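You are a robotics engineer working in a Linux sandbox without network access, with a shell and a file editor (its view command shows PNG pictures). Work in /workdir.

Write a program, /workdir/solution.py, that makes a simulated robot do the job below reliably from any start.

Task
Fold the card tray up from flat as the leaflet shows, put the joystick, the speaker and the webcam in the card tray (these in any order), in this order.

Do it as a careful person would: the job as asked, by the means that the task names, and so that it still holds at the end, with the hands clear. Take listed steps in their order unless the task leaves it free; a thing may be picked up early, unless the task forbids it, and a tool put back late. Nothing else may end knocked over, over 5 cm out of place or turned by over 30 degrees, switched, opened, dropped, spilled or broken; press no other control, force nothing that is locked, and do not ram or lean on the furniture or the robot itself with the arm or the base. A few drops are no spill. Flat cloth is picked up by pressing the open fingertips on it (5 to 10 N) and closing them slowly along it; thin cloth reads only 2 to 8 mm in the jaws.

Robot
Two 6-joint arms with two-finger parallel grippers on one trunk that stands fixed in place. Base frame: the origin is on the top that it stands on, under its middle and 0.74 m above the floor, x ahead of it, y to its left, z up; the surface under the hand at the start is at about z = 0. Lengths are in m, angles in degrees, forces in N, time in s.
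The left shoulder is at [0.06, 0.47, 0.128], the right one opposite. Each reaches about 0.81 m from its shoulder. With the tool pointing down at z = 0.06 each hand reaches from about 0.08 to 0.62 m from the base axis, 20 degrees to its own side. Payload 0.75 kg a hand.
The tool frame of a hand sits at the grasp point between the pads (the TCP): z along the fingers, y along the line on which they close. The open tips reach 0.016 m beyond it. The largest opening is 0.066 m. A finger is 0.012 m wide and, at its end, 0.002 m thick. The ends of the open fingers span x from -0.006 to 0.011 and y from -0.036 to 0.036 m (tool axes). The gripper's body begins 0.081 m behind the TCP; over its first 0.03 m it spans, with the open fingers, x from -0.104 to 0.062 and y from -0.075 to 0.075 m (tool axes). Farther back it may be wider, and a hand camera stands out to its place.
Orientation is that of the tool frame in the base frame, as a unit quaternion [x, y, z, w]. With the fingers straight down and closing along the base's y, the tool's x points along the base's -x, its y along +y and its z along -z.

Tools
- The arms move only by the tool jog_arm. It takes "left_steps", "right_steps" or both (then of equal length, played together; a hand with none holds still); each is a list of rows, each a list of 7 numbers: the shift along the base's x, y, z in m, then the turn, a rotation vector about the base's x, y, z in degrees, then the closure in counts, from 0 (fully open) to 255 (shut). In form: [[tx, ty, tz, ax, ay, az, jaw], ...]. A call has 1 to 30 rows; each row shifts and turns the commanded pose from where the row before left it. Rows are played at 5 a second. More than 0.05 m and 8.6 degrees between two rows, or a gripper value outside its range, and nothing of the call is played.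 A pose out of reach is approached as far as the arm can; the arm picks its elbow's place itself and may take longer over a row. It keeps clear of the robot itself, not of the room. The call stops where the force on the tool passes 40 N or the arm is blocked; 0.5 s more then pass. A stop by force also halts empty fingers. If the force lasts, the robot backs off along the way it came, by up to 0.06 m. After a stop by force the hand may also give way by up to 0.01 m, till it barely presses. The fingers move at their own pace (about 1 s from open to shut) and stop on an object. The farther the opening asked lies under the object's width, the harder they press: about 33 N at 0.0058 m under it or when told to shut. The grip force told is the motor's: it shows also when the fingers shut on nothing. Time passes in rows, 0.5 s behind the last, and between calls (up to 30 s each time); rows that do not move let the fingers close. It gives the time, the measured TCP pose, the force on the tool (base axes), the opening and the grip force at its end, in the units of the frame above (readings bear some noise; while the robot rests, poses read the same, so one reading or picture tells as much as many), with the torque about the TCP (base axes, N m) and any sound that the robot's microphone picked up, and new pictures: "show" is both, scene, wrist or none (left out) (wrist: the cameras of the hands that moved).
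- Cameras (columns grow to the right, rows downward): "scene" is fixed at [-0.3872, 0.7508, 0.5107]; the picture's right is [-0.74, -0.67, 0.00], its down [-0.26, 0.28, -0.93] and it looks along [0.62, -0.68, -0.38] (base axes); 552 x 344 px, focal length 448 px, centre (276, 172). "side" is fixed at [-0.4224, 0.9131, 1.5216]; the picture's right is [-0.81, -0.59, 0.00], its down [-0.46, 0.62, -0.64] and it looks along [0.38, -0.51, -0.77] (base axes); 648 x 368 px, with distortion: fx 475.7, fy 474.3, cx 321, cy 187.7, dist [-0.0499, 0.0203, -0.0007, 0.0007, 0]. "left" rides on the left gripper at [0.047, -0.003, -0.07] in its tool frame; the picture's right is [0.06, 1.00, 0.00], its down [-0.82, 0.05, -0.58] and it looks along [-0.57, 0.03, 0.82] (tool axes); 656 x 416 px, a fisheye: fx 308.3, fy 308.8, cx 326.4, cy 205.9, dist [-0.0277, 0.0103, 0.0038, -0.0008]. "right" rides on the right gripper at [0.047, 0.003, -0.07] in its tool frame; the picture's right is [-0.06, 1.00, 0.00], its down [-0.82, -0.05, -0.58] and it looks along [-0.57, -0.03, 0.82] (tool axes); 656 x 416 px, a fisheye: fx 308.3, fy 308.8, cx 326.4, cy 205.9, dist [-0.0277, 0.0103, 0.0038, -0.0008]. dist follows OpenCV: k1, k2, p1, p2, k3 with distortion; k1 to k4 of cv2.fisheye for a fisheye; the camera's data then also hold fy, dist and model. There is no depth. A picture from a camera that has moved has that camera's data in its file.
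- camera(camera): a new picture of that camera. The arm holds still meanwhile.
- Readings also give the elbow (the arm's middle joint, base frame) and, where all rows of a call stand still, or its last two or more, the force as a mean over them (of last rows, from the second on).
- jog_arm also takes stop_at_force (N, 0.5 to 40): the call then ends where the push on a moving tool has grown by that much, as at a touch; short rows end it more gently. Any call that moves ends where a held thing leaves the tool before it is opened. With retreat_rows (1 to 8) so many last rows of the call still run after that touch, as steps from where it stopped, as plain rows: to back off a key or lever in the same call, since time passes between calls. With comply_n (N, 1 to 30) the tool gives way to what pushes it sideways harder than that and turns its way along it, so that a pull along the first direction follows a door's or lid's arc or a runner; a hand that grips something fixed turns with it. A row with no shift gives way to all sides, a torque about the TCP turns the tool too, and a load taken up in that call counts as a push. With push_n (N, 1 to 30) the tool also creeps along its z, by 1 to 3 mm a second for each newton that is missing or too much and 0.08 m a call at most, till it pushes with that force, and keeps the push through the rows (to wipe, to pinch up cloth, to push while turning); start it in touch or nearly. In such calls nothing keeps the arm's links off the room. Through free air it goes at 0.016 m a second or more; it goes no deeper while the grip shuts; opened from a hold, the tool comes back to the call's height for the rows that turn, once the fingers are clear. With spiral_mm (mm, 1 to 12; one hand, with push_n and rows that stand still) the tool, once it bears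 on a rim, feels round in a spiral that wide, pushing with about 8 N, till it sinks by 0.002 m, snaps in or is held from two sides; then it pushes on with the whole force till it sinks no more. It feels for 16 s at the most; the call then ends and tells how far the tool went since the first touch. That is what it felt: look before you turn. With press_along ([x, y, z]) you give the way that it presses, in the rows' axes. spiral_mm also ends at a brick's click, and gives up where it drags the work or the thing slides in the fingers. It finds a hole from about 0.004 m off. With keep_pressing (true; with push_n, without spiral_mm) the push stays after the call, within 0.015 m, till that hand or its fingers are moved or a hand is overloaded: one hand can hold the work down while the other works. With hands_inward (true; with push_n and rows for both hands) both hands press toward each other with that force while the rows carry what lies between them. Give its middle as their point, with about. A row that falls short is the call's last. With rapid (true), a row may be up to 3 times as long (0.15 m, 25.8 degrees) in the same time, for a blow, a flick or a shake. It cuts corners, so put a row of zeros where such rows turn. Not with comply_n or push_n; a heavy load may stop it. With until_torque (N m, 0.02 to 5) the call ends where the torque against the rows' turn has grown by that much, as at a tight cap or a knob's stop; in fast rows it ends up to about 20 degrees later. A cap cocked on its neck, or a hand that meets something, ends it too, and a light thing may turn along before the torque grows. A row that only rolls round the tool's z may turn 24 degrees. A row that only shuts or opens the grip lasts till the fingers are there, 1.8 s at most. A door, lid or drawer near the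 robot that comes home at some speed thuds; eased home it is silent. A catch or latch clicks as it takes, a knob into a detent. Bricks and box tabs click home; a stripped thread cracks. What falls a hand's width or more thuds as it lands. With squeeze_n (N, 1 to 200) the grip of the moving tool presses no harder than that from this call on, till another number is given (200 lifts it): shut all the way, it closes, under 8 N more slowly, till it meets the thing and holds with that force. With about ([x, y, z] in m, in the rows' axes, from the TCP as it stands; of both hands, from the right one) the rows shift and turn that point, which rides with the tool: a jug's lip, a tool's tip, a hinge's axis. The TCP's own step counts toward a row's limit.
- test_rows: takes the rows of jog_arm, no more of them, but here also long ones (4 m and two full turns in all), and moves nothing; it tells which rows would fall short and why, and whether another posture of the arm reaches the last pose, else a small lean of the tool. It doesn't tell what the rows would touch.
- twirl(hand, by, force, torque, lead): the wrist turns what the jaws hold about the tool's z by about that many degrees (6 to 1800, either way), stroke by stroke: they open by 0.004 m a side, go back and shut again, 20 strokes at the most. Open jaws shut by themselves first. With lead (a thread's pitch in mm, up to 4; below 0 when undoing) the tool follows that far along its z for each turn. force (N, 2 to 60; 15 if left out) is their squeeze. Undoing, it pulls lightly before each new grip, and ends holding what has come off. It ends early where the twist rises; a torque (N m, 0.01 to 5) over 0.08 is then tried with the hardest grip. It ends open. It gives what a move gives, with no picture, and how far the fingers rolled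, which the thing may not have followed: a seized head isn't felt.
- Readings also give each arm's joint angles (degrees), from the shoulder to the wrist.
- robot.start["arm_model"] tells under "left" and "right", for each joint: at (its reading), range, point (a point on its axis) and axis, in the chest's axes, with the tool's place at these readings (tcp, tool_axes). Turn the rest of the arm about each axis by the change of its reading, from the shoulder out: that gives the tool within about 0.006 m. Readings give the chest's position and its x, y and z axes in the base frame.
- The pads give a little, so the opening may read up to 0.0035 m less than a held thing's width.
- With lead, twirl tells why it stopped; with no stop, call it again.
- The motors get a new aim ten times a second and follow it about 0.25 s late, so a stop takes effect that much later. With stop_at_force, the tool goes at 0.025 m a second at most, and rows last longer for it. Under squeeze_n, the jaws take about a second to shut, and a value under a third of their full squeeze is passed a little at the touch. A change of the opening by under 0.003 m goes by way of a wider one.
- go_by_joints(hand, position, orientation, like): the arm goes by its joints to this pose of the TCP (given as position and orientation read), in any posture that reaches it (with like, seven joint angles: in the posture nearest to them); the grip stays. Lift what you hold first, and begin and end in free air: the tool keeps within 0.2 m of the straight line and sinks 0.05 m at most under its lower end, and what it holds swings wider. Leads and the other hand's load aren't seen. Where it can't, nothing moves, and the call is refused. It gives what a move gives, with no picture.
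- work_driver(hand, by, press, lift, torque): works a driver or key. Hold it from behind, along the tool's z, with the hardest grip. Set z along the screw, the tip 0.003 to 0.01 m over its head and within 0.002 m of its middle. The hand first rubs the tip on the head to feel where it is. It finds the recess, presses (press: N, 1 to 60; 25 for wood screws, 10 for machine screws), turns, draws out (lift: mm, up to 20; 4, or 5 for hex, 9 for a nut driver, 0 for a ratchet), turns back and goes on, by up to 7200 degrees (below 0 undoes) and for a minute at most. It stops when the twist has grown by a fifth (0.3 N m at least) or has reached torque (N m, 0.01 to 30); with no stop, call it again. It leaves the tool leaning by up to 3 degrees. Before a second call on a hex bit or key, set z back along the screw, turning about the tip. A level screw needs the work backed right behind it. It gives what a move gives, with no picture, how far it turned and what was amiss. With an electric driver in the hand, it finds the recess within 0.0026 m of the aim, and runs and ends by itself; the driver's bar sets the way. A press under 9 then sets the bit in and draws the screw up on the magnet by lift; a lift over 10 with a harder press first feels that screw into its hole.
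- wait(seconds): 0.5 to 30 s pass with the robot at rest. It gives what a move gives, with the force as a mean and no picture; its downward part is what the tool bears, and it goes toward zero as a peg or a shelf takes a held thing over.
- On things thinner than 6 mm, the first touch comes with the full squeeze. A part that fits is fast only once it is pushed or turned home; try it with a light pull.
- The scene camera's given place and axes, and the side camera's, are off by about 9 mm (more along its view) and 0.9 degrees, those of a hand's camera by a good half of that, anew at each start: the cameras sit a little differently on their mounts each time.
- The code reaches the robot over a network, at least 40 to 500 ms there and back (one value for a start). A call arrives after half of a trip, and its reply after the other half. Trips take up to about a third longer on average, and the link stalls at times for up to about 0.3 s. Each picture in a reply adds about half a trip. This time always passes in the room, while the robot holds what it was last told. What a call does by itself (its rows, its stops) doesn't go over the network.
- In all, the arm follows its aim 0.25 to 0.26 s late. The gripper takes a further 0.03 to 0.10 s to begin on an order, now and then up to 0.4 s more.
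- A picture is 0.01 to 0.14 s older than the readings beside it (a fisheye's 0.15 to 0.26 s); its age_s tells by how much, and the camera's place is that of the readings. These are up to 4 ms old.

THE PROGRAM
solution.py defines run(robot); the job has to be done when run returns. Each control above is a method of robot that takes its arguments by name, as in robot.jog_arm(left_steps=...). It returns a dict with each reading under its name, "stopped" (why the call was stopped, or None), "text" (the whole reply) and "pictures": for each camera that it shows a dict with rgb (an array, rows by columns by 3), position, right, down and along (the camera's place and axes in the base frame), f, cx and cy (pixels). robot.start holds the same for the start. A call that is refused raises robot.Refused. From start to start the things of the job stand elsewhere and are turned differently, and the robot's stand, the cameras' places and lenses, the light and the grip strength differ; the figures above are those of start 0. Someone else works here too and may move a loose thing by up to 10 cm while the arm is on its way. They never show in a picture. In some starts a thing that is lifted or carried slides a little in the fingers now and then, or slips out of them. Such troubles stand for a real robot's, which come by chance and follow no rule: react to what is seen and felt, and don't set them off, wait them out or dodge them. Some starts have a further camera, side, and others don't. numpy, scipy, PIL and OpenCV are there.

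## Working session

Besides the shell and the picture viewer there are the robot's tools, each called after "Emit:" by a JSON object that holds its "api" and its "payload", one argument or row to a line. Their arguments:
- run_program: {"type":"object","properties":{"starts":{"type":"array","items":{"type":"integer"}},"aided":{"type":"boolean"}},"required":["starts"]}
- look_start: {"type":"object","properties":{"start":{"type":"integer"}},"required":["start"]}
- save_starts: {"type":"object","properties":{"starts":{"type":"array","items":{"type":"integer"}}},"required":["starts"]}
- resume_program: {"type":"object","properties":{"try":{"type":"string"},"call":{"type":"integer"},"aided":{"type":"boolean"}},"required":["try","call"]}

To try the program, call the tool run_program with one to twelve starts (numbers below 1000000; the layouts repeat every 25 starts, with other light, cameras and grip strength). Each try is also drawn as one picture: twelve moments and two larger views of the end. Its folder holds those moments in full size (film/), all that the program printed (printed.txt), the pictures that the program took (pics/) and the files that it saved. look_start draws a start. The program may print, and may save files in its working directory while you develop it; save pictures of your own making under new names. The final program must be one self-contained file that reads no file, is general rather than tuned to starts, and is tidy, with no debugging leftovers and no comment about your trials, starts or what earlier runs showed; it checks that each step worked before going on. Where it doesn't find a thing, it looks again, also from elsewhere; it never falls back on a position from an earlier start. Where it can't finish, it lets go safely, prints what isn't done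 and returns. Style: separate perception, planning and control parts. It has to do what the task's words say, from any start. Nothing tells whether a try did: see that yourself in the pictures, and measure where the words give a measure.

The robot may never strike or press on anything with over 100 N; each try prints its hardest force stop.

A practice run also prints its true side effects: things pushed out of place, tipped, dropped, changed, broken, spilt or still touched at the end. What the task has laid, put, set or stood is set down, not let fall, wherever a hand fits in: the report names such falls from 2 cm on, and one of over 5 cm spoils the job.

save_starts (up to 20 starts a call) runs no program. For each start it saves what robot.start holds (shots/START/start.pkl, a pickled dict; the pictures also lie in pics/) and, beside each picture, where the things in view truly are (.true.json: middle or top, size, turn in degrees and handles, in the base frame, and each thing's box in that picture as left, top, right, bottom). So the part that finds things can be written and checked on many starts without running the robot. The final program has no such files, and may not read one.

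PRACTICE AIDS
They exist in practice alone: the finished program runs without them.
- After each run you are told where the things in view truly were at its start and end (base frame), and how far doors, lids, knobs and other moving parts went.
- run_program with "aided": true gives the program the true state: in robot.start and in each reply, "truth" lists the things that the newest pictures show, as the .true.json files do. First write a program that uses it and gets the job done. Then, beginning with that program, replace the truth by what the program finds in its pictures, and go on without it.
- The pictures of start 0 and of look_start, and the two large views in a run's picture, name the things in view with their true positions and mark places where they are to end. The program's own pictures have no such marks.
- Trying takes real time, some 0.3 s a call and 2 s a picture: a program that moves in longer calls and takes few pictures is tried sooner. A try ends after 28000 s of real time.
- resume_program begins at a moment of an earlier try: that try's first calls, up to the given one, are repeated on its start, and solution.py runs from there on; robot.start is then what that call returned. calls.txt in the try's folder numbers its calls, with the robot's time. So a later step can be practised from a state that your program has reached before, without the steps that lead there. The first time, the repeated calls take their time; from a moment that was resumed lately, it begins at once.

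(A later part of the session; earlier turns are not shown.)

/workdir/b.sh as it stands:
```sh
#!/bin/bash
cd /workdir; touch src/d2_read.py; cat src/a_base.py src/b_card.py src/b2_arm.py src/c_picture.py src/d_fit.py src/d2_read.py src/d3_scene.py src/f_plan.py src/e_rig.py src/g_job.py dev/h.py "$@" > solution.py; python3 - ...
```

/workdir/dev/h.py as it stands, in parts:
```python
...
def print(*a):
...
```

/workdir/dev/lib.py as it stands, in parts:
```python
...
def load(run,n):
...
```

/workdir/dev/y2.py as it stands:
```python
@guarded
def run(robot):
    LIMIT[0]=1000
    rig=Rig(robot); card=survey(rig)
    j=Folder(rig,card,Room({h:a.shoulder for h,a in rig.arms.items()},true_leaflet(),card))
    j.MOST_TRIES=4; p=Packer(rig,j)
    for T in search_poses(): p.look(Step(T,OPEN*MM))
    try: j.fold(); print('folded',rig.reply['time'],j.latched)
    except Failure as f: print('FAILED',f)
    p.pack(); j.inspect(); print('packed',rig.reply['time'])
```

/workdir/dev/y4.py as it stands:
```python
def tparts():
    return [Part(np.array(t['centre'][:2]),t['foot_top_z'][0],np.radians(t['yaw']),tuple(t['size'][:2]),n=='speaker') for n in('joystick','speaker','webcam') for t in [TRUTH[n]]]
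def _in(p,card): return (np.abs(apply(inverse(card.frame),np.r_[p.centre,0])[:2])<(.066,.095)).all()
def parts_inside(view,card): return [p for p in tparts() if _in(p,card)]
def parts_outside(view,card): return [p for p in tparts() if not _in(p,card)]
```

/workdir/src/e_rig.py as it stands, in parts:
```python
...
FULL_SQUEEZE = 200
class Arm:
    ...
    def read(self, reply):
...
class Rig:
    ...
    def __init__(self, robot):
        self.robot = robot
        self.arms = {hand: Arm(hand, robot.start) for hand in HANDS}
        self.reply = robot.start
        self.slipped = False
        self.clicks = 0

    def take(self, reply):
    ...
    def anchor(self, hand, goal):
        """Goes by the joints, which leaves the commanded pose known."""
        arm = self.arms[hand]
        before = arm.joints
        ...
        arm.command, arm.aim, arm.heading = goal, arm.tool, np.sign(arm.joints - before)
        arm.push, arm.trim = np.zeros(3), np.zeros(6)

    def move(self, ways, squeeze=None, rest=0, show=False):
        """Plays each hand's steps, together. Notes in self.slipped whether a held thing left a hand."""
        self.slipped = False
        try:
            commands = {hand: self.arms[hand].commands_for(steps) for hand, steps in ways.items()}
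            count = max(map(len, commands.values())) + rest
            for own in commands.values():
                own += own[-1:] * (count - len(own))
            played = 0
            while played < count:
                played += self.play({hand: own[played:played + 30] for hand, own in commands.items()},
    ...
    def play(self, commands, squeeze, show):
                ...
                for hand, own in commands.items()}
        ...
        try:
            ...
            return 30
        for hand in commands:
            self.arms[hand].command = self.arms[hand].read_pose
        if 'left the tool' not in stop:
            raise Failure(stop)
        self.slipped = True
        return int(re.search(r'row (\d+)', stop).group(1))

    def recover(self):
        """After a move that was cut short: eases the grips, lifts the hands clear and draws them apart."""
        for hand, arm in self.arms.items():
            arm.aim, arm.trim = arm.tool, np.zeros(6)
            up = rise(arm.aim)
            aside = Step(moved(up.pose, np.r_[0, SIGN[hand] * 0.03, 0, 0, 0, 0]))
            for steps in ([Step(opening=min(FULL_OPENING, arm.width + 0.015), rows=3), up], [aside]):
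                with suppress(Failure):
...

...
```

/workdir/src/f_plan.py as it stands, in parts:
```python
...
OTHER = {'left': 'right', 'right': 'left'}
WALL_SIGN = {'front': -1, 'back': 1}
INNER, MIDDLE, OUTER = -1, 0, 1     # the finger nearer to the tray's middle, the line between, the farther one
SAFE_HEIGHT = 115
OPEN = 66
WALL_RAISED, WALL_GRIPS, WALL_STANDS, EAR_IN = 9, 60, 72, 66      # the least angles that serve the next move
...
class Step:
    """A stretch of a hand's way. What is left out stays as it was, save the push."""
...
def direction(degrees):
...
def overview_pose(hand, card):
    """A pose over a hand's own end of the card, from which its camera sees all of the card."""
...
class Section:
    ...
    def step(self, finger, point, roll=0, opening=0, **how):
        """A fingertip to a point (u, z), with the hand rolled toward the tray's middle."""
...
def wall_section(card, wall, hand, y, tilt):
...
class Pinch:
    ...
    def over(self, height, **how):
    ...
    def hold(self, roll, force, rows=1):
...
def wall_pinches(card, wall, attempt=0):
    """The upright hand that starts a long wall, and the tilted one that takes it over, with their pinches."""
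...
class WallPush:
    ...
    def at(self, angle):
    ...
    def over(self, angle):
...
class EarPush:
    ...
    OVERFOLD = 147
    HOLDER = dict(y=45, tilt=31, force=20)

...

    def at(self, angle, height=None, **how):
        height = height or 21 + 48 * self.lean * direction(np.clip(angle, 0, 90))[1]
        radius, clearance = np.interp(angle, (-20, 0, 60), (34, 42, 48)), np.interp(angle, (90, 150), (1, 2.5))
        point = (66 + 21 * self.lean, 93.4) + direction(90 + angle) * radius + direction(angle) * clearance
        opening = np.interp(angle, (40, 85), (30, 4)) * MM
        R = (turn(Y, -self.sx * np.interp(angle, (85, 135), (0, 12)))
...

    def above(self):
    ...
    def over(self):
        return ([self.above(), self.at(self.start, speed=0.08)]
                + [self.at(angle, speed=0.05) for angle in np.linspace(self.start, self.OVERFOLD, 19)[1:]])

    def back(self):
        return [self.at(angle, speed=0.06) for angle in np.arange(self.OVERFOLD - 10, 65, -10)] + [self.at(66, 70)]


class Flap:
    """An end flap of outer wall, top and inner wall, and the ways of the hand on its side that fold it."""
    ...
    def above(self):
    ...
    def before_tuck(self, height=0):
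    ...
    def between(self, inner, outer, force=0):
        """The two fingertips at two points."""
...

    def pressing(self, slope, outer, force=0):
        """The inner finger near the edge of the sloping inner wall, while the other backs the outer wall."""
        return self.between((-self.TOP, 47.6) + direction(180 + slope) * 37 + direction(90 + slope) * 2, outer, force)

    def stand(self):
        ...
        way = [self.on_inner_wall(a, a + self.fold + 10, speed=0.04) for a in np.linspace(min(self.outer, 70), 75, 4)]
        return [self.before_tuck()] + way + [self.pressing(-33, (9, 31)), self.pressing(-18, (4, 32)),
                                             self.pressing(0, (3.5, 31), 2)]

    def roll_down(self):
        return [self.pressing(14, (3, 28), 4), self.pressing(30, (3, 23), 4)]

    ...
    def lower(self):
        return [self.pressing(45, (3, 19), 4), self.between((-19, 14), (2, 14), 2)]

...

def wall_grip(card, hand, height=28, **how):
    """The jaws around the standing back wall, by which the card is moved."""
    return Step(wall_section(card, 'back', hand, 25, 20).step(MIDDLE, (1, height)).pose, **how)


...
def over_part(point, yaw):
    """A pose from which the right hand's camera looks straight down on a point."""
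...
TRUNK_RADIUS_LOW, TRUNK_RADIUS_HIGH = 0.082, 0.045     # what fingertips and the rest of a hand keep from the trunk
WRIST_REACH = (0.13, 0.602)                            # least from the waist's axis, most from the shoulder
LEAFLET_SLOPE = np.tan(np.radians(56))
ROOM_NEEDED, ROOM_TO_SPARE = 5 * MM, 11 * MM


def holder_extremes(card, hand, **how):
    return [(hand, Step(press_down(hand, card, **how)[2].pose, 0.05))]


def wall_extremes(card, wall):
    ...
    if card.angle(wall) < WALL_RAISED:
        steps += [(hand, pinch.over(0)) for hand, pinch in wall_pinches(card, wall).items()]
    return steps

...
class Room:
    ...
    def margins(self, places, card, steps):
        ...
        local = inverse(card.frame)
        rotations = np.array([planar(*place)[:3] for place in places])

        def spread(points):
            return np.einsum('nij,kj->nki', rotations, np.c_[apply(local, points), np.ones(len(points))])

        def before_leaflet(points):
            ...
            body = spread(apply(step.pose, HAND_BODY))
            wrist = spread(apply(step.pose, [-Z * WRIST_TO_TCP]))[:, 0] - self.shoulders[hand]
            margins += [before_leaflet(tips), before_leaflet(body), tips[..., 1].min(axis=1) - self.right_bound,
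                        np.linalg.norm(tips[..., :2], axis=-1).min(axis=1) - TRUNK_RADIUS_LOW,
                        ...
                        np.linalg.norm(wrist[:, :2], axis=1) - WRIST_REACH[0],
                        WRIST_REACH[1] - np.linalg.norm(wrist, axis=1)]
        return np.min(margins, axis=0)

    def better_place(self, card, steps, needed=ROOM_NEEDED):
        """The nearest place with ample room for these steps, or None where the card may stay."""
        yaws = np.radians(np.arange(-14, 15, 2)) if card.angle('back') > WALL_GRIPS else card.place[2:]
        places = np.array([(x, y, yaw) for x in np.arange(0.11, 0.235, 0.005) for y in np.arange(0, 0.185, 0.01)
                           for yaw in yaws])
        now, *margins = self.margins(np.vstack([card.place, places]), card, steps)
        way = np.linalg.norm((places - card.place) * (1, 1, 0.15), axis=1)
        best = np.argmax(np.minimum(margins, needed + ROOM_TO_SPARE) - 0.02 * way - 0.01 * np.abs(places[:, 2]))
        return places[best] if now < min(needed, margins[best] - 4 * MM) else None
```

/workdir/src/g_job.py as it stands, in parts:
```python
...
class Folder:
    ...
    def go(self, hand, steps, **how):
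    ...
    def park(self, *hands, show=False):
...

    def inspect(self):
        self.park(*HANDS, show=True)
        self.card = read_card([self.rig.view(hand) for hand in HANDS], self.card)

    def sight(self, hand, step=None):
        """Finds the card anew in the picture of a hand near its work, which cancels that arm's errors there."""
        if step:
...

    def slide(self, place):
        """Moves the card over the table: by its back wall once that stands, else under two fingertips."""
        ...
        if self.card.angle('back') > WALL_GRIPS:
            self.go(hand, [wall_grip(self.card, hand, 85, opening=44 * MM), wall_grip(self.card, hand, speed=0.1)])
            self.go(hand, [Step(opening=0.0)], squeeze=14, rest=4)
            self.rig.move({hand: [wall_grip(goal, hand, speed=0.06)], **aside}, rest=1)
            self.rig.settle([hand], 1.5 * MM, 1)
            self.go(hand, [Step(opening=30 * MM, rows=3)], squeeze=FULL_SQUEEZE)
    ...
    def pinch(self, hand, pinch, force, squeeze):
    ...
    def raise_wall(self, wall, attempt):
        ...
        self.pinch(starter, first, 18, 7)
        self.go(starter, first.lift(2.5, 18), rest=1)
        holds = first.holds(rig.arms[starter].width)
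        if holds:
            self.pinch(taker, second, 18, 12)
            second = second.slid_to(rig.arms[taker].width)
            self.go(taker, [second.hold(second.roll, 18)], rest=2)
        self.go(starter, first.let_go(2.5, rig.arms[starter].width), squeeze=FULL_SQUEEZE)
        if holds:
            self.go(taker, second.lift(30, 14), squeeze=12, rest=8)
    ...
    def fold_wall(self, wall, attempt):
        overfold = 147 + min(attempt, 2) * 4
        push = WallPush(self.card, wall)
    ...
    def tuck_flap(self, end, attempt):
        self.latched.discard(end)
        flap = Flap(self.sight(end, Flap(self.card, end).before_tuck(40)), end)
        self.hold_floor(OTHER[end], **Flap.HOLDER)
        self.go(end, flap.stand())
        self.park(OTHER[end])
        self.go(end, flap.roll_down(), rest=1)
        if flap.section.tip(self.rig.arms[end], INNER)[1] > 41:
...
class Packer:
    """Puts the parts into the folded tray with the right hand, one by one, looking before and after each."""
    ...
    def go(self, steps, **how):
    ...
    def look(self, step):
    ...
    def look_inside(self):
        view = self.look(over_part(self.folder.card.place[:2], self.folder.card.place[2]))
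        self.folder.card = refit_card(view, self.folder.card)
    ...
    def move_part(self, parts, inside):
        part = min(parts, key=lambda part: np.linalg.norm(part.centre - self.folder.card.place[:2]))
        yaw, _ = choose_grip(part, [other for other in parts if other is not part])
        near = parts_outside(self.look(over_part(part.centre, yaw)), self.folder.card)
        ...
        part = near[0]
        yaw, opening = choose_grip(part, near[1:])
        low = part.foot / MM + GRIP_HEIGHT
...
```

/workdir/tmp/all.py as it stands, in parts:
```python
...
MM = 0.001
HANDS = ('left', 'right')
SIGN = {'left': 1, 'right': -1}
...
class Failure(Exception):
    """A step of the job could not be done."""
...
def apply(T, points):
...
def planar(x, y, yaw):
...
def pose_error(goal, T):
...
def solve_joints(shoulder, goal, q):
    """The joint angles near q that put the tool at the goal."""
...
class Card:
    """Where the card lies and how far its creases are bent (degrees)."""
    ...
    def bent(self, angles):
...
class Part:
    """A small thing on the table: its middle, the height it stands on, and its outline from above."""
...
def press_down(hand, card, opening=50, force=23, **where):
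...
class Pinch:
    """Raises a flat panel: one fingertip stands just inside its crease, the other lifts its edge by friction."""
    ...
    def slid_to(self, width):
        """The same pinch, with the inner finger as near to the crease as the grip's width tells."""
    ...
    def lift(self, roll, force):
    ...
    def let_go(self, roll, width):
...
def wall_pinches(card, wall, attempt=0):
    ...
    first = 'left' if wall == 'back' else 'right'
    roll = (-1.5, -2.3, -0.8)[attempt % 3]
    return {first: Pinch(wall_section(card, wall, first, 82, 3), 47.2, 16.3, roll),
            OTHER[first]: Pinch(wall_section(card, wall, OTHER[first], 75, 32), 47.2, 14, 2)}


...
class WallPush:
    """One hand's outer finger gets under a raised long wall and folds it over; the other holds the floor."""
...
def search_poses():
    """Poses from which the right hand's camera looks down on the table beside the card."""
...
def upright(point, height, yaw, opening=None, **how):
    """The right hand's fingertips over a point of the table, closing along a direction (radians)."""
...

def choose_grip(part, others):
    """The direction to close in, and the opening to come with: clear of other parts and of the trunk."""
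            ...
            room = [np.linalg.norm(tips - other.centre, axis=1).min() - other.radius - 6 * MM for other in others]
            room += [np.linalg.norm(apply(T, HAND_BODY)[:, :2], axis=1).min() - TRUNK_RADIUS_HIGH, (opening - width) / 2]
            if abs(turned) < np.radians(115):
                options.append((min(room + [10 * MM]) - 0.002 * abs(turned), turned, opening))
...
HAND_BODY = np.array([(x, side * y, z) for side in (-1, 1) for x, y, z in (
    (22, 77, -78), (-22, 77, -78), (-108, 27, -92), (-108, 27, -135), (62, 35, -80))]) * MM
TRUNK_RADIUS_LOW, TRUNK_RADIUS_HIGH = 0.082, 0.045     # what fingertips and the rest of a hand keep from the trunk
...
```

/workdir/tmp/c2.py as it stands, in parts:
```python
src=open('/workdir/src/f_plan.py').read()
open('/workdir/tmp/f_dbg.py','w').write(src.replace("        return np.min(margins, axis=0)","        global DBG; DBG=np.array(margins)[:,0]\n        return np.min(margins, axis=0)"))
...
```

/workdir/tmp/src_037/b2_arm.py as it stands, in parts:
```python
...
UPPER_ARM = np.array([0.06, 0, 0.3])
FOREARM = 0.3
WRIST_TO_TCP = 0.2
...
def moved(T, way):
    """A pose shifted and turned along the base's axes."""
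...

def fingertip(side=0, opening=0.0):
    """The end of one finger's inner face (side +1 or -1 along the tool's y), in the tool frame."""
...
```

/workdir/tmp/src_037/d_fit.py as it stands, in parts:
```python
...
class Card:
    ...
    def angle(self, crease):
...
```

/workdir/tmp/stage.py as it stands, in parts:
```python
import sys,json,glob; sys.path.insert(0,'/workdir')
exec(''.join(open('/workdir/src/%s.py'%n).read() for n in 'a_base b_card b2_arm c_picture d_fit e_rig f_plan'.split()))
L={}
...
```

```bash
cd /workdir; cp -r src tmp/src_038; python3 - <<'E'
import re
def sub(f,a,b,n=1):
    s=open(f).read(); assert s.count(a)>=1,(f,a); open(f,'w').write(s.replace(a,b) if n==0 else s.replace(a,b,n))
P='src/f_plan.py'; G='src/g_job.py'; R='src/e_rig.py'
# ears
sub(P,"HOLDER = dict(y=45, tilt=31, force=20)","HOLDER = dict(y=40, tilt=28, force=20)")
sub(P,"""    def at(self, angle, height=None, **how):
        height = height or""","""    def at(self, angle, height=None, opening=None, **how):
        height = height or""")
sub(P,"(34, 42, 48))","(34, 42, 46))")
sub(P,"opening = np.interp(angle, (40, 85), (30, 4)) * MM","opening = (opening or np.interp(angle, (88, 112), (30, 4))) * MM")
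sub(P,"return ([self.above(), self.at(self.start, speed=0.08)]","return ([self.above(), Step(rows=2), self.at(self.start, speed=0.08)]")
sub(P,"""        return [self.at(angle, speed=0.06) for angle in np.arange(self.OVERFOLD - 10, 65, -10)] + [self.at(66, 70)]""",
"""        return ([self.at(angle, opening=4, speed=0.06) for angle in np.arange(self.OVERFOLD - 10, 65, -10)]
                + [self.at(66, 70, 4)])""")
# tuck
sub(P,'''    def pressing(self, slope, outer, force=0):
        """The inner finger near the edge of the sloping inner wall, while the other backs the outer wall."""
        return self.between((-self.TOP, 47.6) + direction(180 + slope) * 37 + direction(90 + slope) * 2, outer, force)
''','''    def pressing(self, outer, slope, backing, force=0):
        """The inner finger on the sloping inner wall, while the other backs the outer wall."""
        crease = direction(outer) * 47.6 - (self.TOP, 0)
        return self.between(crease + direction(180 + slope) * 33 + direction(90 + slope) * 2, backing, force)
''')
sub(P,'''way + [self.pressing(-33, (9, 31)), self.pressing(-18, (4, 32)),
                                             self.pressing(0, (3.5, 31), 2)]''','''way + [self.pressing(80, -33, (9.5, 36)), self.pressing(84, -18, (5, 33)),
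                                             self.pressing(86, 0, (3.5, 31), 2)]''')
sub(P,"[self.pressing(14, (3, 28), 4), self.pressing(30, (3, 23), 4)]","[self.pressing(87, 14, (3, 28), 4), self.pressing(87, 30, (3, 24), 4)]")
sub(P,"[self.pressing(45, (3, 19), 4),","[self.pressing(88, 45, (3, 20), 4),")
# wall grip
sub(P,'''def wall_grip(card, hand, height=28, **how):
    """The jaws around the standing back wall, by which the card is moved."""
    return Step(wall_section(card, 'back', hand, 25, 20).step(MIDDLE, (1, height)).pose, **how)
''','''def wall_grip(card, wall, hand, height=28, **how):
    """The jaws around a standing long wall, which sets it upright, and by which the card is moved."""
    return Step(wall_section(card, wall, hand, 25, 20).step(MIDDLE, (1, height)).pose, **how)
''')
sub(G,'''            self.go(hand, [wall_grip(self.card, hand, 85, opening=44 * MM), wall_grip(self.card, hand, speed=0.1)])
            self.go(hand, [Step(opening=0.0)], squeeze=14, rest=4)
            self.rig.move({hand: [wall_grip(goal, hand, speed=0.06)], **aside}, rest=1)
''','''            self.grip_wall(hand, 'back')
            self.rig.move({hand: [wall_grip(goal, 'back', hand, speed=0.06)], **aside}, rest=1)
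''')
sub(G,'''    def slide(self, place):''','''    def grip_wall(self, hand, wall):
        self.go(hand, [wall_grip(self.card, wall, hand, 85, opening=44 * MM), wall_grip(self.card, wall, hand, speed=0.1)],
                squeeze=FULL_SQUEEZE)
        self.go(hand, [Step(opening=0.0)], squeeze=14, rest=4)

    def straighten(self, hand, wall):
        """Sets a long wall upright, which lowers its ears to where a flap can pass over them."""
        self.grip_wall(hand, wall)
        self.go(hand, [Step(opening=30 * MM, rows=3), wall_grip(self.card, wall, hand, 85)], squeeze=FULL_SQUEEZE)
        self.card = self.card.bent({wall: 86})

    def slide(self, place):''')
sub(G,'''        self.latched.discard(end)
        flap = Flap(self.sight(end, Flap(self.card, end).before_tuck(40)), end)
''','''        self.latched.discard(end)
        if not Flap(self.card, OTHER[end]).closed:
            for wall in WALL_SIGN:
                self.straighten(OTHER[end], wall)
        flap = Flap(self.sight(end, Flap(self.card, end).before_tuck(40)), end)
''')
sub(G,"overfold = 147 + min(attempt, 2) * 4","overfold = 149 + min(attempt, 2) * 3")
# room
sub(P,'''WRIST_REACH = (0.13, 0.602)                            # least from the waist's axis, most from the shoulder
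''','''WRIST_REACH = (0.13, 0.602)                            # least from the waist's axis, most from the shoulder
WAIST_RADIUS = 0.095                                   # what a hand keeps from its own arm's base
LEAST_WRIST_BEND = 10
''')
sub(P,'''                        WRIST_REACH[1] - np.linalg.norm(wrist, axis=1)]
''','''                        WRIST_REACH[1] - np.linalg.norm(wrist, axis=1),
                        np.linalg.norm((body - self.shoulders[hand])[..., :2], axis=-1).min(axis=1) - WAIST_RADIUS,
                        (wrist_bend(wrist, along) - LEAST_WRIST_BEND) * MM]
''')
sub(P,'''            wrist = spread(apply(step.pose, [-Z * WRIST_TO_TCP]))[:, 0] - self.shoulders[hand]
''','''            wrist, tcp = np.moveaxis(spread(apply(step.pose, [-Z * WRIST_TO_TCP, 0 * Z])) - self.shoulders[hand], 1, 0)
            along = (tcp - wrist) / WRIST_TO_TCP
''')
sub('src/b2_arm.py','''def fingertip(''','''def wrist_bend(wrists, along):
    """The angles between forearm and fingers (degrees), for places of the wrist from the shoulder."""
    reach, radius = np.linalg.norm(wrists, axis=1), np.linalg.norm(wrists[:, :2], axis=1)
    corner = np.arccos(np.clip((reach ** 2 + FOREARM ** 2 - UPPER_ARM @ UPPER_ARM) / (2 * reach * FOREARM), -1, 1))
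    slope = np.arctan2(wrists[:, 2], radius) - corner
    forearms = np.c_[wrists[:, :2] * (np.cos(slope) / radius)[:, None], np.sin(slope)]
    return np.degrees(np.arccos(np.clip((forearms * along).sum(axis=1), -1, 1)))


def fingertip(''')
sub(P,'''        steps += [(hand, pinch.over(0)) for hand, pinch in wall_pinches(card, wall).items()]
''','''        (starter, first), (taker, second) = wall_pinches(card, wall).items()
        steps += [(starter, first.over(0)), (taker, second.over(0)), (taker, second.hold(15, 0)), (taker, second.hold(30, 0))]
''')
# anchor
sub(R,'''        self.slipped = False
        self.clicks = 0
''','''        self.adrift = set()
        self.clicks = 0
''')
sub(R,'''        arm.push, arm.trim = np.zeros(3), np.zeros(6)

    def move(self, ways, squeeze=None, rest=0, show=False):
        """Plays each hand's steps, together. Notes in self.slipped whether a held thing left a hand."""
        self.slipped = False
''','''        arm.push, arm.trim = np.zeros(3), np.zeros(6)
        self.adrift.discard(hand)

    def anchor_adrift(self):
        """Anchors the hands whose commanded pose a stop has left unknown. They must be in free air."""
        for hand in sorted(self.adrift):
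            with suppress(self.robot.Refused):
                self.anchor(hand, moved(self.arms[hand].read_pose, np.r_[0, 0, 0.02, 0, 0, 0]))

    def move(self, ways, squeeze=None, rest=0, show=False):
        """Plays each hand's steps, together."""
''')
sub(R,'''        for hand in commands:
            self.arms[hand].command = self.arms[hand].read_pose
        if 'left the tool' not in stop:
            raise Failure(stop)
        self.slipped = True
''','''        for hand in commands:
            self.arms[hand].command = self.arms[hand].read_pose
        self.adrift.update(commands)
        if 'left the tool' not in stop:
            raise Failure(stop)
''')
sub(R,'''        for hand, arm in self.arms.items():
            with suppress(self.robot.Refused):
                self.anchor(hand, moved(arm.read_pose, np.r_[0, 0, 0.02, 0, 0, 0]))

    def wait''','''        self.adrift.update(HANDS)
        self.anchor_adrift()

    def wait''')
sub(G,'''    def inspect(self):
        self.park(*HANDS, show=True)
''','''    def inspect(self):
        if self.rig.adrift:
            self.park(*HANDS)
            self.rig.anchor_adrift()
        self.park(*HANDS, show=True)
''')
sub(G,"view = self.look(over_part(self.folder.card.place[:2], self.folder.card.place[2]))","view = self.look(Step(overview_pose('right', self.folder.card), OPEN * MM))")
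E
sed -i "s/b2_arm c_picture d_fit e_rig f_plan/b2_arm c_picture d_fit d3_scene e_rig f_plan/" tmp/stage.py; time python3 tmp/stage.py; cat tmp/c2.py
```

```text
 0|160 180  -4 m17|230 180  -6 m11|210 110   0 m19|            m20|            m 7|210 180   0 m 9|215 130   2 m13|            m13|170  20   0 m17
 1|110 160  14 m 7|230 180  -4 m10|215 110   0 m17|            m17|            m 8|210 180   0 m 9|220 120   2 m13|            m20|210  10   0 m17
 4|            m 6|205 170  -6 m 7|180 120   0 m16|            m32|160 120 -14 m15|215 180   4 m12|215 130   2 m13|            m13|170  20   0 m17
 5|170 180   0 m16|230 180  -6 m11|220 110   0 m16|            m18|            m 8|205 180   4 m11|220 120   2 m13|            m23|210  10   0 m17
 6|            m 7|225 180  -6 m10|120 130   0 m16|            m11|205 140  -8 m16|230 180 -12 m 9|185 130   2 m 9|195 110   0 m17|170  20   0 m17
 7|125 170  -9 m15|175 150  -6 m 1|120 130   0 m16|            m11|140 110 -12 m 8|190 180   4 m10|195 130   2 m11|185  80   0 m16|170  20   0 m17
 8|            m 7|220 180  -4 m 8|180 120   0 m16|            m32|165 120 -14 m15|205 180   4 m11|215 130   2 m13|            m13|170  20   0 m17
 9|            m 8|230 180  -6 m11|120 130   0 m16|            m11|220 140  -6 m16|200 180   4 m10|215 130   2 m13|            m13|170  20   0 m17
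11|150 170  -3 m15|210 180  -8 m 8|120 130   0 m16|            m11|175 130 -14 m17|160 120   4 m 1|            m 6|185  90   0 m19|170  20   0 m17
12|175 180   3 m13|230 180  -6 m11|220 110   0 m16|            m25|            m 8|215 180   2 m11|230 120   2 m14|            m23|210  10   0 m17
13|145 160   1 m11|175 160  -8 m 3|175 120   0 m17|            m25|160 110  -6 m 7|190 170   0 m 5|200 120   2 m11|            m 8|170  20   0 m17
14|            m 8|220 180  -6 m10|180 120   0 m16|            m29|195 130 -10 m16|180 180   4 m 6|190 110   2 m10|            m 5|170  20   0 m17
15|160 180  -3 m16|210 170  -6 m 8|180 120   0 m16|            m32|165 120 -14 m15|205 180   4 m11|230 120   2 m14|            m16|210  10   0 m17
16|            m 8|215 180  -6 m 9|120 130   0 m16|            m11|170 120 -14 m16|200 180   4 m10|215 130   0 m10|            m20|170  20   0 m17
17|            m 5|180 160  -8 m 3|120 130   0 m16|            m11|145 110 -12 m11|200 180   4 m10|205 130   2 m12|            m 5|170  20   0 m17
18|            m 6|180 160  -8 m 3|180 120   0 m16|            m26|145 110 -12 m11|195 170   0 m 7|205 130   2 m12|            m 5|170  20   0 m17
19|150 170   1 m12|170 160  -8 m 2|170 120   0 m18|            m31|140 110 -14 m10|200 180   4 m10|205 110   2 m12|            m 6|170  20   0 m17
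20|155 180  -5 m17|195 160  -6 m 5|180 120   0 m16|            m32|155 110 -14 m13|220 180   4 m12|220 120   2 m13|            m13|210  10   0 m17
22|135 160   0 m10|170 160  -6 m 0|170 120   0 m18|            m21|150 110  -6 m 6|165 130   6 m 3|            m 6|175  80   0 m17|170  20   0 m17
24|135 160   2 m 8|135 150 -14 m 1|120 130   0 m16|            m11|145 100  -6 m 5|175 140   6 m 5|            m 7|175  80   0 m17|170  20   0 m17
src=open('/workdir/src/f_plan.py').read()
open('/workdir/tmp/f_dbg.py','w').write(src.replace("        return np.min(margins, axis=0)","        global DBG; DBG=np.array(margins)[:,0]\n        return np.min(margins, axis=0)"))
s=open('/workdir/tmp/stage.py').read().replace("open('/workdir/src/%s.py'%n)","open('/workdir/src/%s.py'%n if n!='f_plan' else '/workdir/tmp/f_dbg.py')").replace("range(25)","(7,17,18,11,13)").replace("; card=card.bent(after)","; card=card.bent(after); o+=str([((k-2)//7,'tl bl rb tt bt wa re'.split()[(k-2)%7]) if k>1 else k for k in np.argsort(DBG)[:4].tolist()]) if DBG.min()<.006 else ''")
exec(s)
real	1m23.996s
user	1m21.539s
sys	0m2.587s
```

```bash
cd /workdir; grep -n "reach" runs/038_start1/log.txt | cut -c1-420 | head -5; head -c 1500 runs/038_start1/calls.txt; echo; python3 - <<'E'
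import pickle
st=pickle.load(open('/workdir/shots/1/start.pkl','rb')); m=st['arm_model']['left']; print({k:(v if k in('range','at') else '') for k,v in m.items()})
E
cat > tmp/sing.py <<'E'
exec(open('/workdir/dev/lib.py').read())
def path(hand,card,steps):
    sh=np.array([.06,SIGN[hand]*.47,.128]); T=overview_pose(hand,card); q=solve_joints(sh,T,np.radians([-SIGN[hand]*60,0,90,0,90,0])); out=[]
    for s in steps:
        if s.pose is None: continue
        way=pose_error(s.pose,T); n=max(1,int(np.ceil(np.linalg.norm(way[:3])/(s.speed*.2))),int(np.ceil(np.degrees(np.linalg.norm(way[3:]))/(2+4.5*min(1,s.speed/.12)))))
        for k in range(1,n+1):
            q=solve_joints(sh,moved(T,way*k/n),q); out.append(np.degrees(q))
        T=s.pose
    return np.array(out)
if __name__=='__main__':
  for pl in((.152,.028,14),(.143,.035,8),(.133,.047,-7),(.174,.062,-2),(.135,.113,-7)):
    card=Card(np.array([pl[0],pl[1],np.radians(pl[2])]),np.zeros(12)).bent({'back':12})
    o=path('left',card,press_down('left',card,**WallPush(card,'back').holder)); print(pl,'holder',o[-1],'maxstep',np.abs(np.diff(o,axis=0)).max(0),'minpitch',np.abs(o[:,4]).min())
    p=wall_pinches(card,'back')['right']; o=path('right',card,[p.over(115),p.over(0)]+p.lift(30,0));print('   taker',o[-1],'maxstep',np.abs(np.diff(o,axis=0)).max(0),'minpitch',np.abs(o[:,4]).min())
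E
python3 tmp/sing.py
```

```text
3:raise_wall back: right hand out of reach, approached as far as the arm can: row 11 (row 11: the arm can't take that pose from this posture; short by 0.003 m and 2.0 degrees)
6:raise_wall back: right hand out of reach, approached as far as the arm can: row 11 (row 11: the arm can't take that pose from this posture; short by 0.004 m and 2.0 degrees)
9:fold_wall back: left hand out of reach, approached as far as the arm can: row 11 (row 11: the arm can't take that pose from this posture; short by 0.006 m and 0.0 degrees)
12:fold_wall back: left hand out of reach, approached as far as the arm can: row 11 (row 11: the arm can't take that pose from this posture; short by 0.008 m and 1.0 degrees)
17:fold_wall back: left hand out of reach, approached as far as the arm can: row 11 (row 11: the arm can't take that pose from this posture; short by 0.014 m and 1.0 degrees)
1 3.8 s jog_arm
2 5.0 s go_by_joints
3 6.3 s go_by_joints
4 8.3 s jog_arm
5 12.5 s jog_arm
6 17.0 s jog_arm
7 21.0 s jog_arm
8 24.8 s jog_arm
9 31.0 s jog_arm
10 33.8 s jog_arm
11 36.5 s jog_arm
12 39.7 s jog_arm
13 42.9 s jog_arm
14 46.5 s jog_arm
15 49.1 s jog_arm
16 50.6 s jog_arm
17 52.1 s jog_arm
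18 53.9 s jog_arm
19 56.0 s jog_arm
20 57.7 s jog_arm
21 59.6 s jog_arm
22 61.8 s jog_arm
23 63.4 s jog_arm
24 66.1 s jog_arm
25 69.9 s jog_arm
26 72.1 s jog_arm
27 73.5 s jog_arm
28 76.2 s jog_arm
29 77.4 s jog_arm
30 78.7 s go_by_joints
31 80.0 s go_by_joints
32 83.1 s jog_arm
33 86.7 s jog_arm
34 89.3 s jog_arm
35 90.8 s jog_arm
36 92.2 s jog_arm
37 94.0 s jog_arm
38 96.2 s jog_arm
39 98.5 s jog_arm
40 100.3 s jog_arm
41 102.5 s jog_arm
42 104.0 s jog_arm
43 106.8 s jog_arm
44 110.0 s jog_arm
45 112.3 s jog_arm
46 113.5 s jog_arm
47 116.2 s jog_arm
48 117.4 s jog_arm
49 118.8 s go_by_joints
50 120.0 s go_by_joints
51 123.2 s jog_arm
52 126.4 s jog_arm
53 130.2 s jog_arm
54 132.7 s jog_arm
55 134.0 s jog_arm
56 136.1 s jog_arm
57 137.3 s jog_arm
58 138.6 s go_by_joints
59 139.8 s go_by_joints
60 143.1 s jog_arm
61 146.5 s jog_arm
62 150.7 s jog_arm
63 153.3 s jog_arm
64 154.5 s jog_arm
65 156.5 s jog_arm
66 157.7 s jog_arm
67 159.0 s go_by_joints
68 160.4 s go_by_joints
69 163.6 s jog_arm
70 168.1 s jog_arm
71 169.8 s jog_arm
72 173.3 s jog_arm
73 176.4 s jog_arm
74 180.1 s jog_arm
75 182.4 s jog_arm
76 183.9 s jog_arm
77 185.8 s jog_arm
78 187.1 s jog_arm
79 188.5 s go_by_joi
{'at': [0.29, -3.83, 0.0, 92.93, -0.07, 92.16, 0.25], 'range': [[-175.0, 175.0], [-104.0, 70.0], [0.0, 0.0], [2.0, 178.0], [-175.0, 175.0], [-105.0, 126.0], [-175.0, 175.0]], 'point': '', 'axis': '', 'slides': '', 'tcp': '', 'tool_axes': ''}
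(0.152, 0.028, 14) holder [ -82.6    8.9  136.7  149.2    8.7 -154.5] maxstep [ 0.5  3.7  2.1 50.3  9.4 50.5] minpitch 4.455631828264046
   taker [  69.2   15.6  122.3 -101.6    2.7   57. ] maxstep [ 2.3  3.3  2.9 83.5  6.4 83. ] minpitch 1.7944088222703922
(0.143, 0.035, 8) holder [-80.3   7.5 138.9   7.5  -8.5  -6.2] maxstep [ 0.4  3.9  2.2 57.1  9.8 57.1] minpitch 1.7426942551320201
   taker [ 74.   15.  123.2 -90.2   9.9  53.7] maxstep [ 2.5  3.5  2.9 27.2  7.2 26.7] minpitch 6.095267204912759
(0.133, 0.047, -7) holder [ -71.7    6.6  140.4 -109.8   17.7  130. ] maxstep [ 0.5  4.   2.3 16.4  7.8 17.1] minpitch 16.637023635536135
   taker [ 84.1  15.6 122.2 -76.2  26.6  58.6] maxstep [ 2.6  3.8  2.9 12.6  8.9 12.2] minpitch 12.138382227174372
(0.174, 0.062, -2) holder [ -65.2    6.   141.3 -108.7   18.6  130.2] maxstep [ 0.5  4.   2.3 15.7  7.6 16.5] minpitch 17.6168676785184
   taker [ 75.4  18.6 117.  -75.5  17.9  47.1] maxstep [ 2.4  3.4  2.9 13.   8.  12.5] minpitch 12.054674943384157
(0.135, 0.113, -7) holder [ -65.1   -1.7  152.6 -111.    22.2  137.3] maxstep [ 0.6  5.   2.6 16.3  7.4 17.4] minpitch 20.7035354401352
   taker [ 84.8  24.7 106.4 -64.   29.3  45.4] maxstep [2.2 3.2 2.9 8.  9.  7.2] minpitch 18.67910899162184
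```

```bash
cd /workdir; cat > dev/ed.py <<'E'
def sub(f,a,b,n=1):
    s=open(f).read(); assert s.count(a)>=1,(f,a); open(f,'w').write(s.replace(a,b) if n==0 else s.replace(a,b,n))
P='/workdir/src/f_plan.py'; G='/workdir/src/g_job.py'; R='/workdir/src/e_rig.py'; F='/workdir/src/d_fit.py'; D2='/workdir/src/d2_read.py'; D3='/workdir/src/d3_scene.py'
E
python3 - <<'E'
exec(open('/workdir/dev/ed.py').read())
sub(P,"LEAST_WRIST_BEND = 10\n","LEAST_WRIST_BEND = 8                                   # a straighter wrist would have to spin\n")
sub(P,"(wrist_bend(wrist, along) - LEAST_WRIST_BEND) * MM]","(wrist_bend(wrist, along) - LEAST_WRIST_BEND) * 2.5 * MM]")
sub(P,"""    return [(hand, Step(press_down(hand, card, **how)[2].pose, 0.05))]
""","""    low = press_down(hand, card, **how)[2].pose
    return [(hand, Step(moved(low, np.r_[0, 0, height * MM, 0, 0, 0]), 0.05)) for height in (0, 40, 80, SAFE_HEIGHT)]
""")
sub(P,"""        steps += [(starter, first.over(0)), (taker, second.over(0)), (taker, second.hold(15, 0)), (taker, second.hold(30, 0))]
""","""        steps += [(starter, first.over(0))] + [(taker, second.hold(roll, 0)) for roll in range(0, 31, 6)]
""")
sub(P,"""        yaws = np.radians(np.arange(-14, 15, 2)) if card.angle('back') > WALL_GRIPS else card.place[2:]
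        places = np.array([(x, y, yaw) for x in np.arange(0.11, 0.235, 0.005) for y in np.arange(0, 0.185, 0.01)
                           for yaw in yaws])
        now, *margins = self.margins(np.vstack([card.place, places]), card, steps)
""","""        now = self.margins([card.place], card, steps)[0]
        if now >= needed:
            return None
        places = np.array([(x, y, yaw) for x in np.arange(0.11, 0.235, 0.005) for y in np.arange(0, 0.185, 0.01)
                           for yaw in np.radians(np.arange(-14, 15, 2))])
        margins = self.margins(places, card, steps)
""")
sub(P,"return places[best] if now < min(needed, margins[best] - 4 * MM) else None","return places[best] if margins[best] > now + 4 * MM else None")
sub(P,"""            return np.einsum('nij,kj->nki', rotations, np.c_[apply(local, points), np.ones(len(points))])
""","""            return np.c_[apply(local, points), np.ones(len(points))] @ frames
""")
sub(P,"rotations = np.array([planar(*place)[:3] for place in places])","frames = np.array([planar(*place)[:3].T for place in places])")
E
time python3 tmp/stage.py
```

```text
 0|            m 8|225 120  -4 m17|            m 6|            m17|            m 9|215 160  -4 m16|205 130   0 m16|            m11|170  20   0 m17
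 1|160  90   0 m16|220 130  -4 m17|215 110   0 m17|            m17|            m17|215 150  -4 m17|205 130   0 m16|            m11|170  20   0 m17
 4|            m19|195 150  -6 m15|180 120   0 m16|            m51|190 110   0 m17|            m 6|190 130   0 m20|205 120   0 m17|170  20   0 m17
 5|            m 9|230 100  -4 m16|            m16|            m16|            m16|205 150   0 m16|205 130   0 m16|            m11|170  20   0 m17
 6|            m14|210 160  -4 m17|120 130   0 m16|            m11|190 110   0 m17|155 110   8 m11|155 140   2 m17|195 110   0 m17|170  20   0 m17
 7|150 110   0 m16|180 140  -4 m 3|120 130   0 m16|            m11|175 110   2 m 9|            m 5|165 140   0 m16|175  80   0 m17|170  20   0 m17
 8|            m15|210 150  -4 m16|180 120   0 m16|            m53|190 110   0 m17|            m 6|190 130   0 m20|205 120   0 m17|170  20   0 m17
 9|            m24|220 130  -4 m17|120 130   0 m16|            m11|190 110   0 m17|            m 6|190 130   0 m16|205 120   0 m17|170  20   0 m17
11|140 140   0 m17|195 150  -6 m15|120 130   0 m16|            m11|180 110  -4 m16|130 110  14 m 5|145 140   2 m16|185  90   0 m19|170  20   0 m17
12|175  90   0 m16|230 130  -2 m16|220 110   0 m16|            m25|            m24|            m11|            m31|            m35|210  10   0 m17
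13|140  90  -2 m16|185 140  -4 m 4|180 120   0 m16|            m20|150  90  -6 m16|165 120   6 m11|            m21|190 100   0 m19|170  20   0 m17
14|            m 8|210 140  -6 m17|180 120   0 m16|            m29|190 110   0 m17|155 110   8 m11|            m14|175  80   0 m17|170  20   0 m17
15|155  90   0 m16|210 150  -4 m16|210 110   0 m19|            m27|            m13|            m 9|            m31|            m28|170  20   0 m17
16|            m22|220 160  -2 m16|120 130   0 m16|            m11|190 110   0 m17|            m 6|165 140   0 m16|195 110   0 m17|170  20   0 m17
17|150 110   0 m17|180 150  -6 m 6|120 130   0 m16|            m11|175 110   0 m12|200 140   2 m17|            m 8|195 110   0 m17|170  20   0 m17
18|            m13|180 150  -6 m 6|180 120   0 m16|            m26|160 100  -4 m16|170 120   6 m12|            m13|195 110   0 m17|170  20   0 m17
19|155  90   0 m16|185 140  -4 m 4|180 120   0 m16|            m22|155  90  -6 m17|195 130   4 m16|            m18|185  90   0 m19|170  20   0 m17
20|175  90   0 m16|190 150  -6 m13|180 120   0 m16|            m41|190 100   0 m16|210 140   0 m16|            m 6|            m10|170  20   0 m17
22|130  80  -4 m16|175 150  -4 m 2|170 120   0 m18|            m21|150 100  -4 m14|125  80  14 m11|            m 9|145  50   0 m16|145  20   0 m21
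24|125 130  -2 m16|170 150  -4 m-1|165 120   0 m16|            m16|140 100  -4 m11|170 120   6 m12|            m21|175  80   0 m17|170  20   0 m17
real	1m2.172s
user	0m59.150s
sys	0m3.180s
```

```bash
cd /workdir; python3 - <<'E'
exec(open('/workdir/dev/ed.py').read())
sub(P,"LEAST_WRIST_BEND = 8 ","LEAST_WRIST_BEND = 6 ")
# wall pinch variety
sub(P,"""    roll = (-1.5, -2.3, -0.8)[attempt % 3]
    return {first: Pinch(wall_section(card, wall, first, 82, 3), 47.2, 16.3, roll),
            OTHER[first]: Pinch(wall_section(card, wall, OTHER[first], 75, 32), 47.2, 14, 2)}
""","""    inset, roll, taking_roll = ((16.3, -1.5, 1), (13.5, -2.3, -0.5), (11, -0.8, 2), (15, -3.2, 0.3))[attempt % 4]
    return {first: Pinch(wall_section(card, wall, first, 82, 3), 47.2, inset, roll),
            OTHER[first]: Pinch(wall_section(card, wall, OTHER[first], 75, 32), 47.2, 14, taking_roll)}
""")
sub(G,"""        self.go(starter, first.lift(2.5, 18), rest=1)
        holds = first.holds(rig.arms[starter].width)
        if holds:
            self.pinch(taker, second, 18, 12)
            second = second.slid_to(rig.arms[taker].width)
            self.go(taker, [second.hold(second.roll, 18)], rest=2)
        self.go(starter, first.let_go(2.5, rig.arms[starter].width), squeeze=FULL_SQUEEZE)
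""","""        self.go(starter, first.lift(3.5, 18), rest=1)
        holds = first.holds(rig.arms[starter].width)
        if holds:
            force = 23 if wall == 'back' else 17
            self.pinch(taker, second, force, 12)
            second = second.slid_to(rig.arms[taker].width)
            self.go(taker, [second.hold(second.roll, force)], rest=2)
        self.go(starter, first.let_go(3.5, rig.arms[starter].width), squeeze=FULL_SQUEEZE)
""")
E
cat > tmp/reach.py <<'E'
exec(open('/workdir/dev/lib.py').read())
sh=np.array([.06,-.47,.128])
def chk(T):
    w=apply(T,-Z*.2)-sh; b=apply(T,HAND_BODY)
    try: q=np.degrees(solve_joints(sh,T,np.radians([60,0,90,0,90,0]))).round()
    except Failure: q='FAIL'
    return 'reach %.3f r %.3f waist %.3f trunk %.3f'%(np.linalg.norm(w),np.linalg.norm(w[:2]),np.linalg.norm((b-sh)[:,:2],axis=1).min(),np.linalg.norm(b[:,:2],axis=1).min()),q
for T in search_poses(): print(*chk(T))
import glob
for s in range(25):
    T={}
    for f in glob.glob('/workdir/shots/%d/pics/*.true.json'%s):
        d=json.load(open(f))
        for t in (d if isinstance(d,list) else d.get('things',d)): T[t['name']]=t
    ps=[Part(np.array(t['centre'][:2]),.004,np.radians(t['yaw']),tuple(t['size'][:2]),n=='speaker') for n in('joystick','speaker','webcam') for t in [T.get(n)] if t]
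    o=[]
    for p in ps:
        yaw,op=choose_grip(p,[x for x in ps if x is not p]); a,q=chk(upright(p.centre,6,yaw).pose); b,q2=chk(over_part(p.centre,yaw).pose)
        o.append('(%3.0f %4.0f) %4.0f %s|%s'%(*p.centre*1e3,np.degrees(yaw),a[6:11]+a[13:19]+a[25:31]+a[37:], b[6:11]+(' FAIL' if isinstance(q2,str) else ' %3d'%q2[4])))
    print(s,*o,sep='  ')
E
python3 tmp/reach.py
```

```text
reach 0.496 r 0.387 waist 0.282 trunk 0.155 [ 72.   5.  81.  -7. 112. -20.]
reach 0.421 r 0.285 waist 0.182 trunk 0.224 [ 61. -14. 103. -10. 108. -31.]
reach 0.445 r 0.319 waist 0.220 trunk 0.090 [ 86.  -8.  97.  -1. 111.  -4.]
reach 0.505 r 0.399 waist 0.300 trunk 0.282 [ 53.   8.  78. -13. 110. -40.]
0  (126 -238)   70 0.259 0.241 0.164 0.177|0.318  73  (186 -260)   25 0.264 0.247 0.173 0.205|0.351  79  (250 -283)   70 0.281 0.265 0.186 0.268|0.303  65
1  (313 -294)   64 0.320 0.307 0.229 0.315|0.331  62  (255 -266)   19 0.299 0.284 0.206 0.257|0.376  79  (194 -236)   64 0.285 0.269 0.192 0.194|0.331  71
2  ( 78 -275)   75 0.218 0.196 0.117 0.207|0.290  76  (140 -291)   30 0.219 0.198 0.127 0.211|0.313  80  (206 -309)  -15 0.240 0.220 0.149 0.285|0.346  83
3  ( 32 -176)    3 0.313 0.299 0.238 0.066|0.421  87  ( 35 -240)    3 0.253 0.235 0.174 0.130|0.364  84  ( 38 -308)    3 0.191 0.167 0.107 0.198|0.307  84
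4  (223 -283)    0 0.268 0.251 0.181 0.260|0.365  82  (223 -219)    0 0.316 0.302 0.231 0.224|0.415  85  (223 -151)    0 0.373 0.361 0.290 0.193|0.472  90
5  (184 -221)  -44 0.297 0.282 0.212 0.209|0.403  85  (139 -267)    1 0.240 0.221 0.151 0.191|0.349  83  ( 92 -316)  -44 0.186 0.160 0.089 0.250|0.296  83
6  (131 -198)    9 0.299 0.284 0.214 0.127|0.403  85  (140 -261)    9 0.245 0.227 0.156 0.182|0.351  82  (151 -328)    9 0.195 0.171 0.102 0.246|0.300  82
7  (112 -312)  -34 0.194 0.170 0.102 0.255|0.308  83  (147 -259)   11 0.249 0.231 0.160 0.184|0.353  82  (185 -202)  -34 0.313 0.299 0.234 0.193|0.421  87
8  (219 -289)   17 0.260 0.243 0.168 0.249|0.346  79  (200 -228)   -5 0.298 0.283 0.212 0.217|0.402  85  (180 -163)   17 0.345 0.332 0.262 0.138|0.439  86
9  (194 -291)   31 0.244 0.225 0.146 0.238|0.323  77  (161 -236)    9 0.274 0.258 0.187 0.175|0.376  83  (126 -178)   31 0.316 0.302 0.233 0.107|0.408  83
10  ( 42 -250)   70 0.241 0.222 0.144 0.175|0.323  78  (102 -273)   25 0.225 0.204 0.134 0.179|0.328  82  (166 -296)   70 0.224 0.203 0.124 0.243|0.273  72
11  ( 40 -258)  -54 0.234 0.215 0.139 0.181|0.322  79  ( 92 -220)   -9 0.272 0.256 0.195 0.134|0.382  85  (147 -180)  -54 0.320 0.306 0.235 0.155|0.415  84
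12  (115 -256)  -65 0.242 0.223 0.154 0.205|0.336  80  (173 -229)  -20 0.285 0.270 0.207 0.210|0.395  85  (234 -200)  -65 0.337 0.324 0.253 0.231|0.435  86
13  (205 -248)  -83 0.283 0.267 0.198 0.248|0.373  81  (269 -239)  -38 0.329 0.315 0.253 0.282|0.436  88  (336 -231)    7 0.379 0.367 0.292 0.320|0.456  84
14  ( 40 -278)   80 0.215 0.194 0.114 0.200|0.294  77  (103 -289)   35 0.210 0.188 0.122 0.192|0.309  81  (170 -302)  -10 0.224 0.204 0.134 0.248|0.334  83
15  (287 -361)   87 0.266 0.249 0.144 0.373|0.257  56  (223 -357)   42 0.219 0.198 0.120 0.307|0.274  73  (155 -353)   -3 0.180 0.154 0.083 0.275|0.289  83
16  ( 66 -197)   49 0.291 0.275 0.205 0.103|0.380  81  (114 -239)    4 0.258 0.241 0.172 0.152|0.367  84  (165 -284)   49 0.234 0.214 0.134 0.214|0.305  76
17  (289 -291)   76 0.303 0.289 0.213 0.303|0.307  60  (227 -275)   31 0.274 0.258 0.178 0.243|0.346  76  (161 -259)  -14 0.255 0.237 0.171 0.217|0.366  84
18  (136 -319)    2 0.196 0.172 0.101 0.234|0.306  83  (134 -255)    2 0.249 0.231 0.161 0.178|0.357  83  (132 -187)    2 0.310 0.295 0.227 0.127|0.416  86
19  (251 -318)   61 0.260 0.243 0.163 0.292|0.289  67  (195 -287)   16 0.248 0.230 0.158 0.233|0.340  80  (135 -255)   61 0.247 0.228 0.149 0.184|0.314  75
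20  ( 78 -258)  -57 0.234 0.215 0.144 0.189|0.328  80  (131 -222)  -12 0.278 0.261 0.200 0.167|0.388  85  (188 -185)  -57 0.329 0.315 0.244 0.185|0.427  86
21  ( 29 -226)   71 0.265 0.248 0.170 0.148|0.345  78  ( 90 -247)   26 0.246 0.228 0.157 0.150|0.350  82  (154 -270)   71 0.240 0.221 0.143 0.216|0.291  72
22  (215 -236)   65 0.295 0.280 0.201 0.207|0.334  69  (273 -263)   20 0.313 0.298 0.220 0.268|0.386  78  (335 -291)   65 0.339 0.326 0.250 0.329|0.344  61
23  (285 -293)  -59 0.304 0.290 0.226 0.330|0.413  86  (230 -326)  -14 0.244 0.226 0.155 0.313|0.347  82  (172 -361)  -59 0.185 0.160 0.094 0.321|0.300  84
24  (274 -229)  -71 0.339 0.325 0.254 0.283|0.438  87  (213 -249)  -26 0.288 0.272 0.207 0.247|0.397  85  (149 -271)  -71 0.239 0.220 0.154 0.230|0.336  81
```

```bash
cd /workdir; python3 - <<'E'
exec(open('/workdir/dev/ed.py').read())
sub(P,"def choose_grip(part, others):","def choose_grip(part, others, shoulder):")
sub(P,"""            room += [np.linalg.norm(apply(T, HAND_BODY)[:, :2], axis=1).min() - TRUNK_RADIUS_HIGH, (opening - width) / 2]
""","""            body = apply(T, HAND_BODY)[:, :2]
            room += [np.linalg.norm(body, axis=1).min() - TRUNK_RADIUS_HIGH, (opening - width) / 2,
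                     np.linalg.norm(body - shoulder[:2], axis=1).min() - WAIST_RADIUS + 5 * MM]
""")
sub(G,"if other is not part])","if other is not part], self.arm.shoulder)")
sub(G,"choose_grip(part, near[1:])","choose_grip(part, near[1:], self.arm.shoulder)")
sub('/workdir/dev/y2.py',"j.MOST_TRIES=4","j.MOST_TRIES=5; Packer.MOST_TRIES=6")
sub('/workdir/dev/y2.py',"except Failure as f: print('FAILED',f)","except Failure as f: print('FAILED',f); return")
sub('/workdir/dev/y2.py',"LIMIT[0]=1000","LIMIT[0]=1100")
E
./b.sh dev/y1.py dev/r.py dev/y3.py dev/y4.py dev/y5.py dev/y2.py
```

```text
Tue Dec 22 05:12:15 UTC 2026
```

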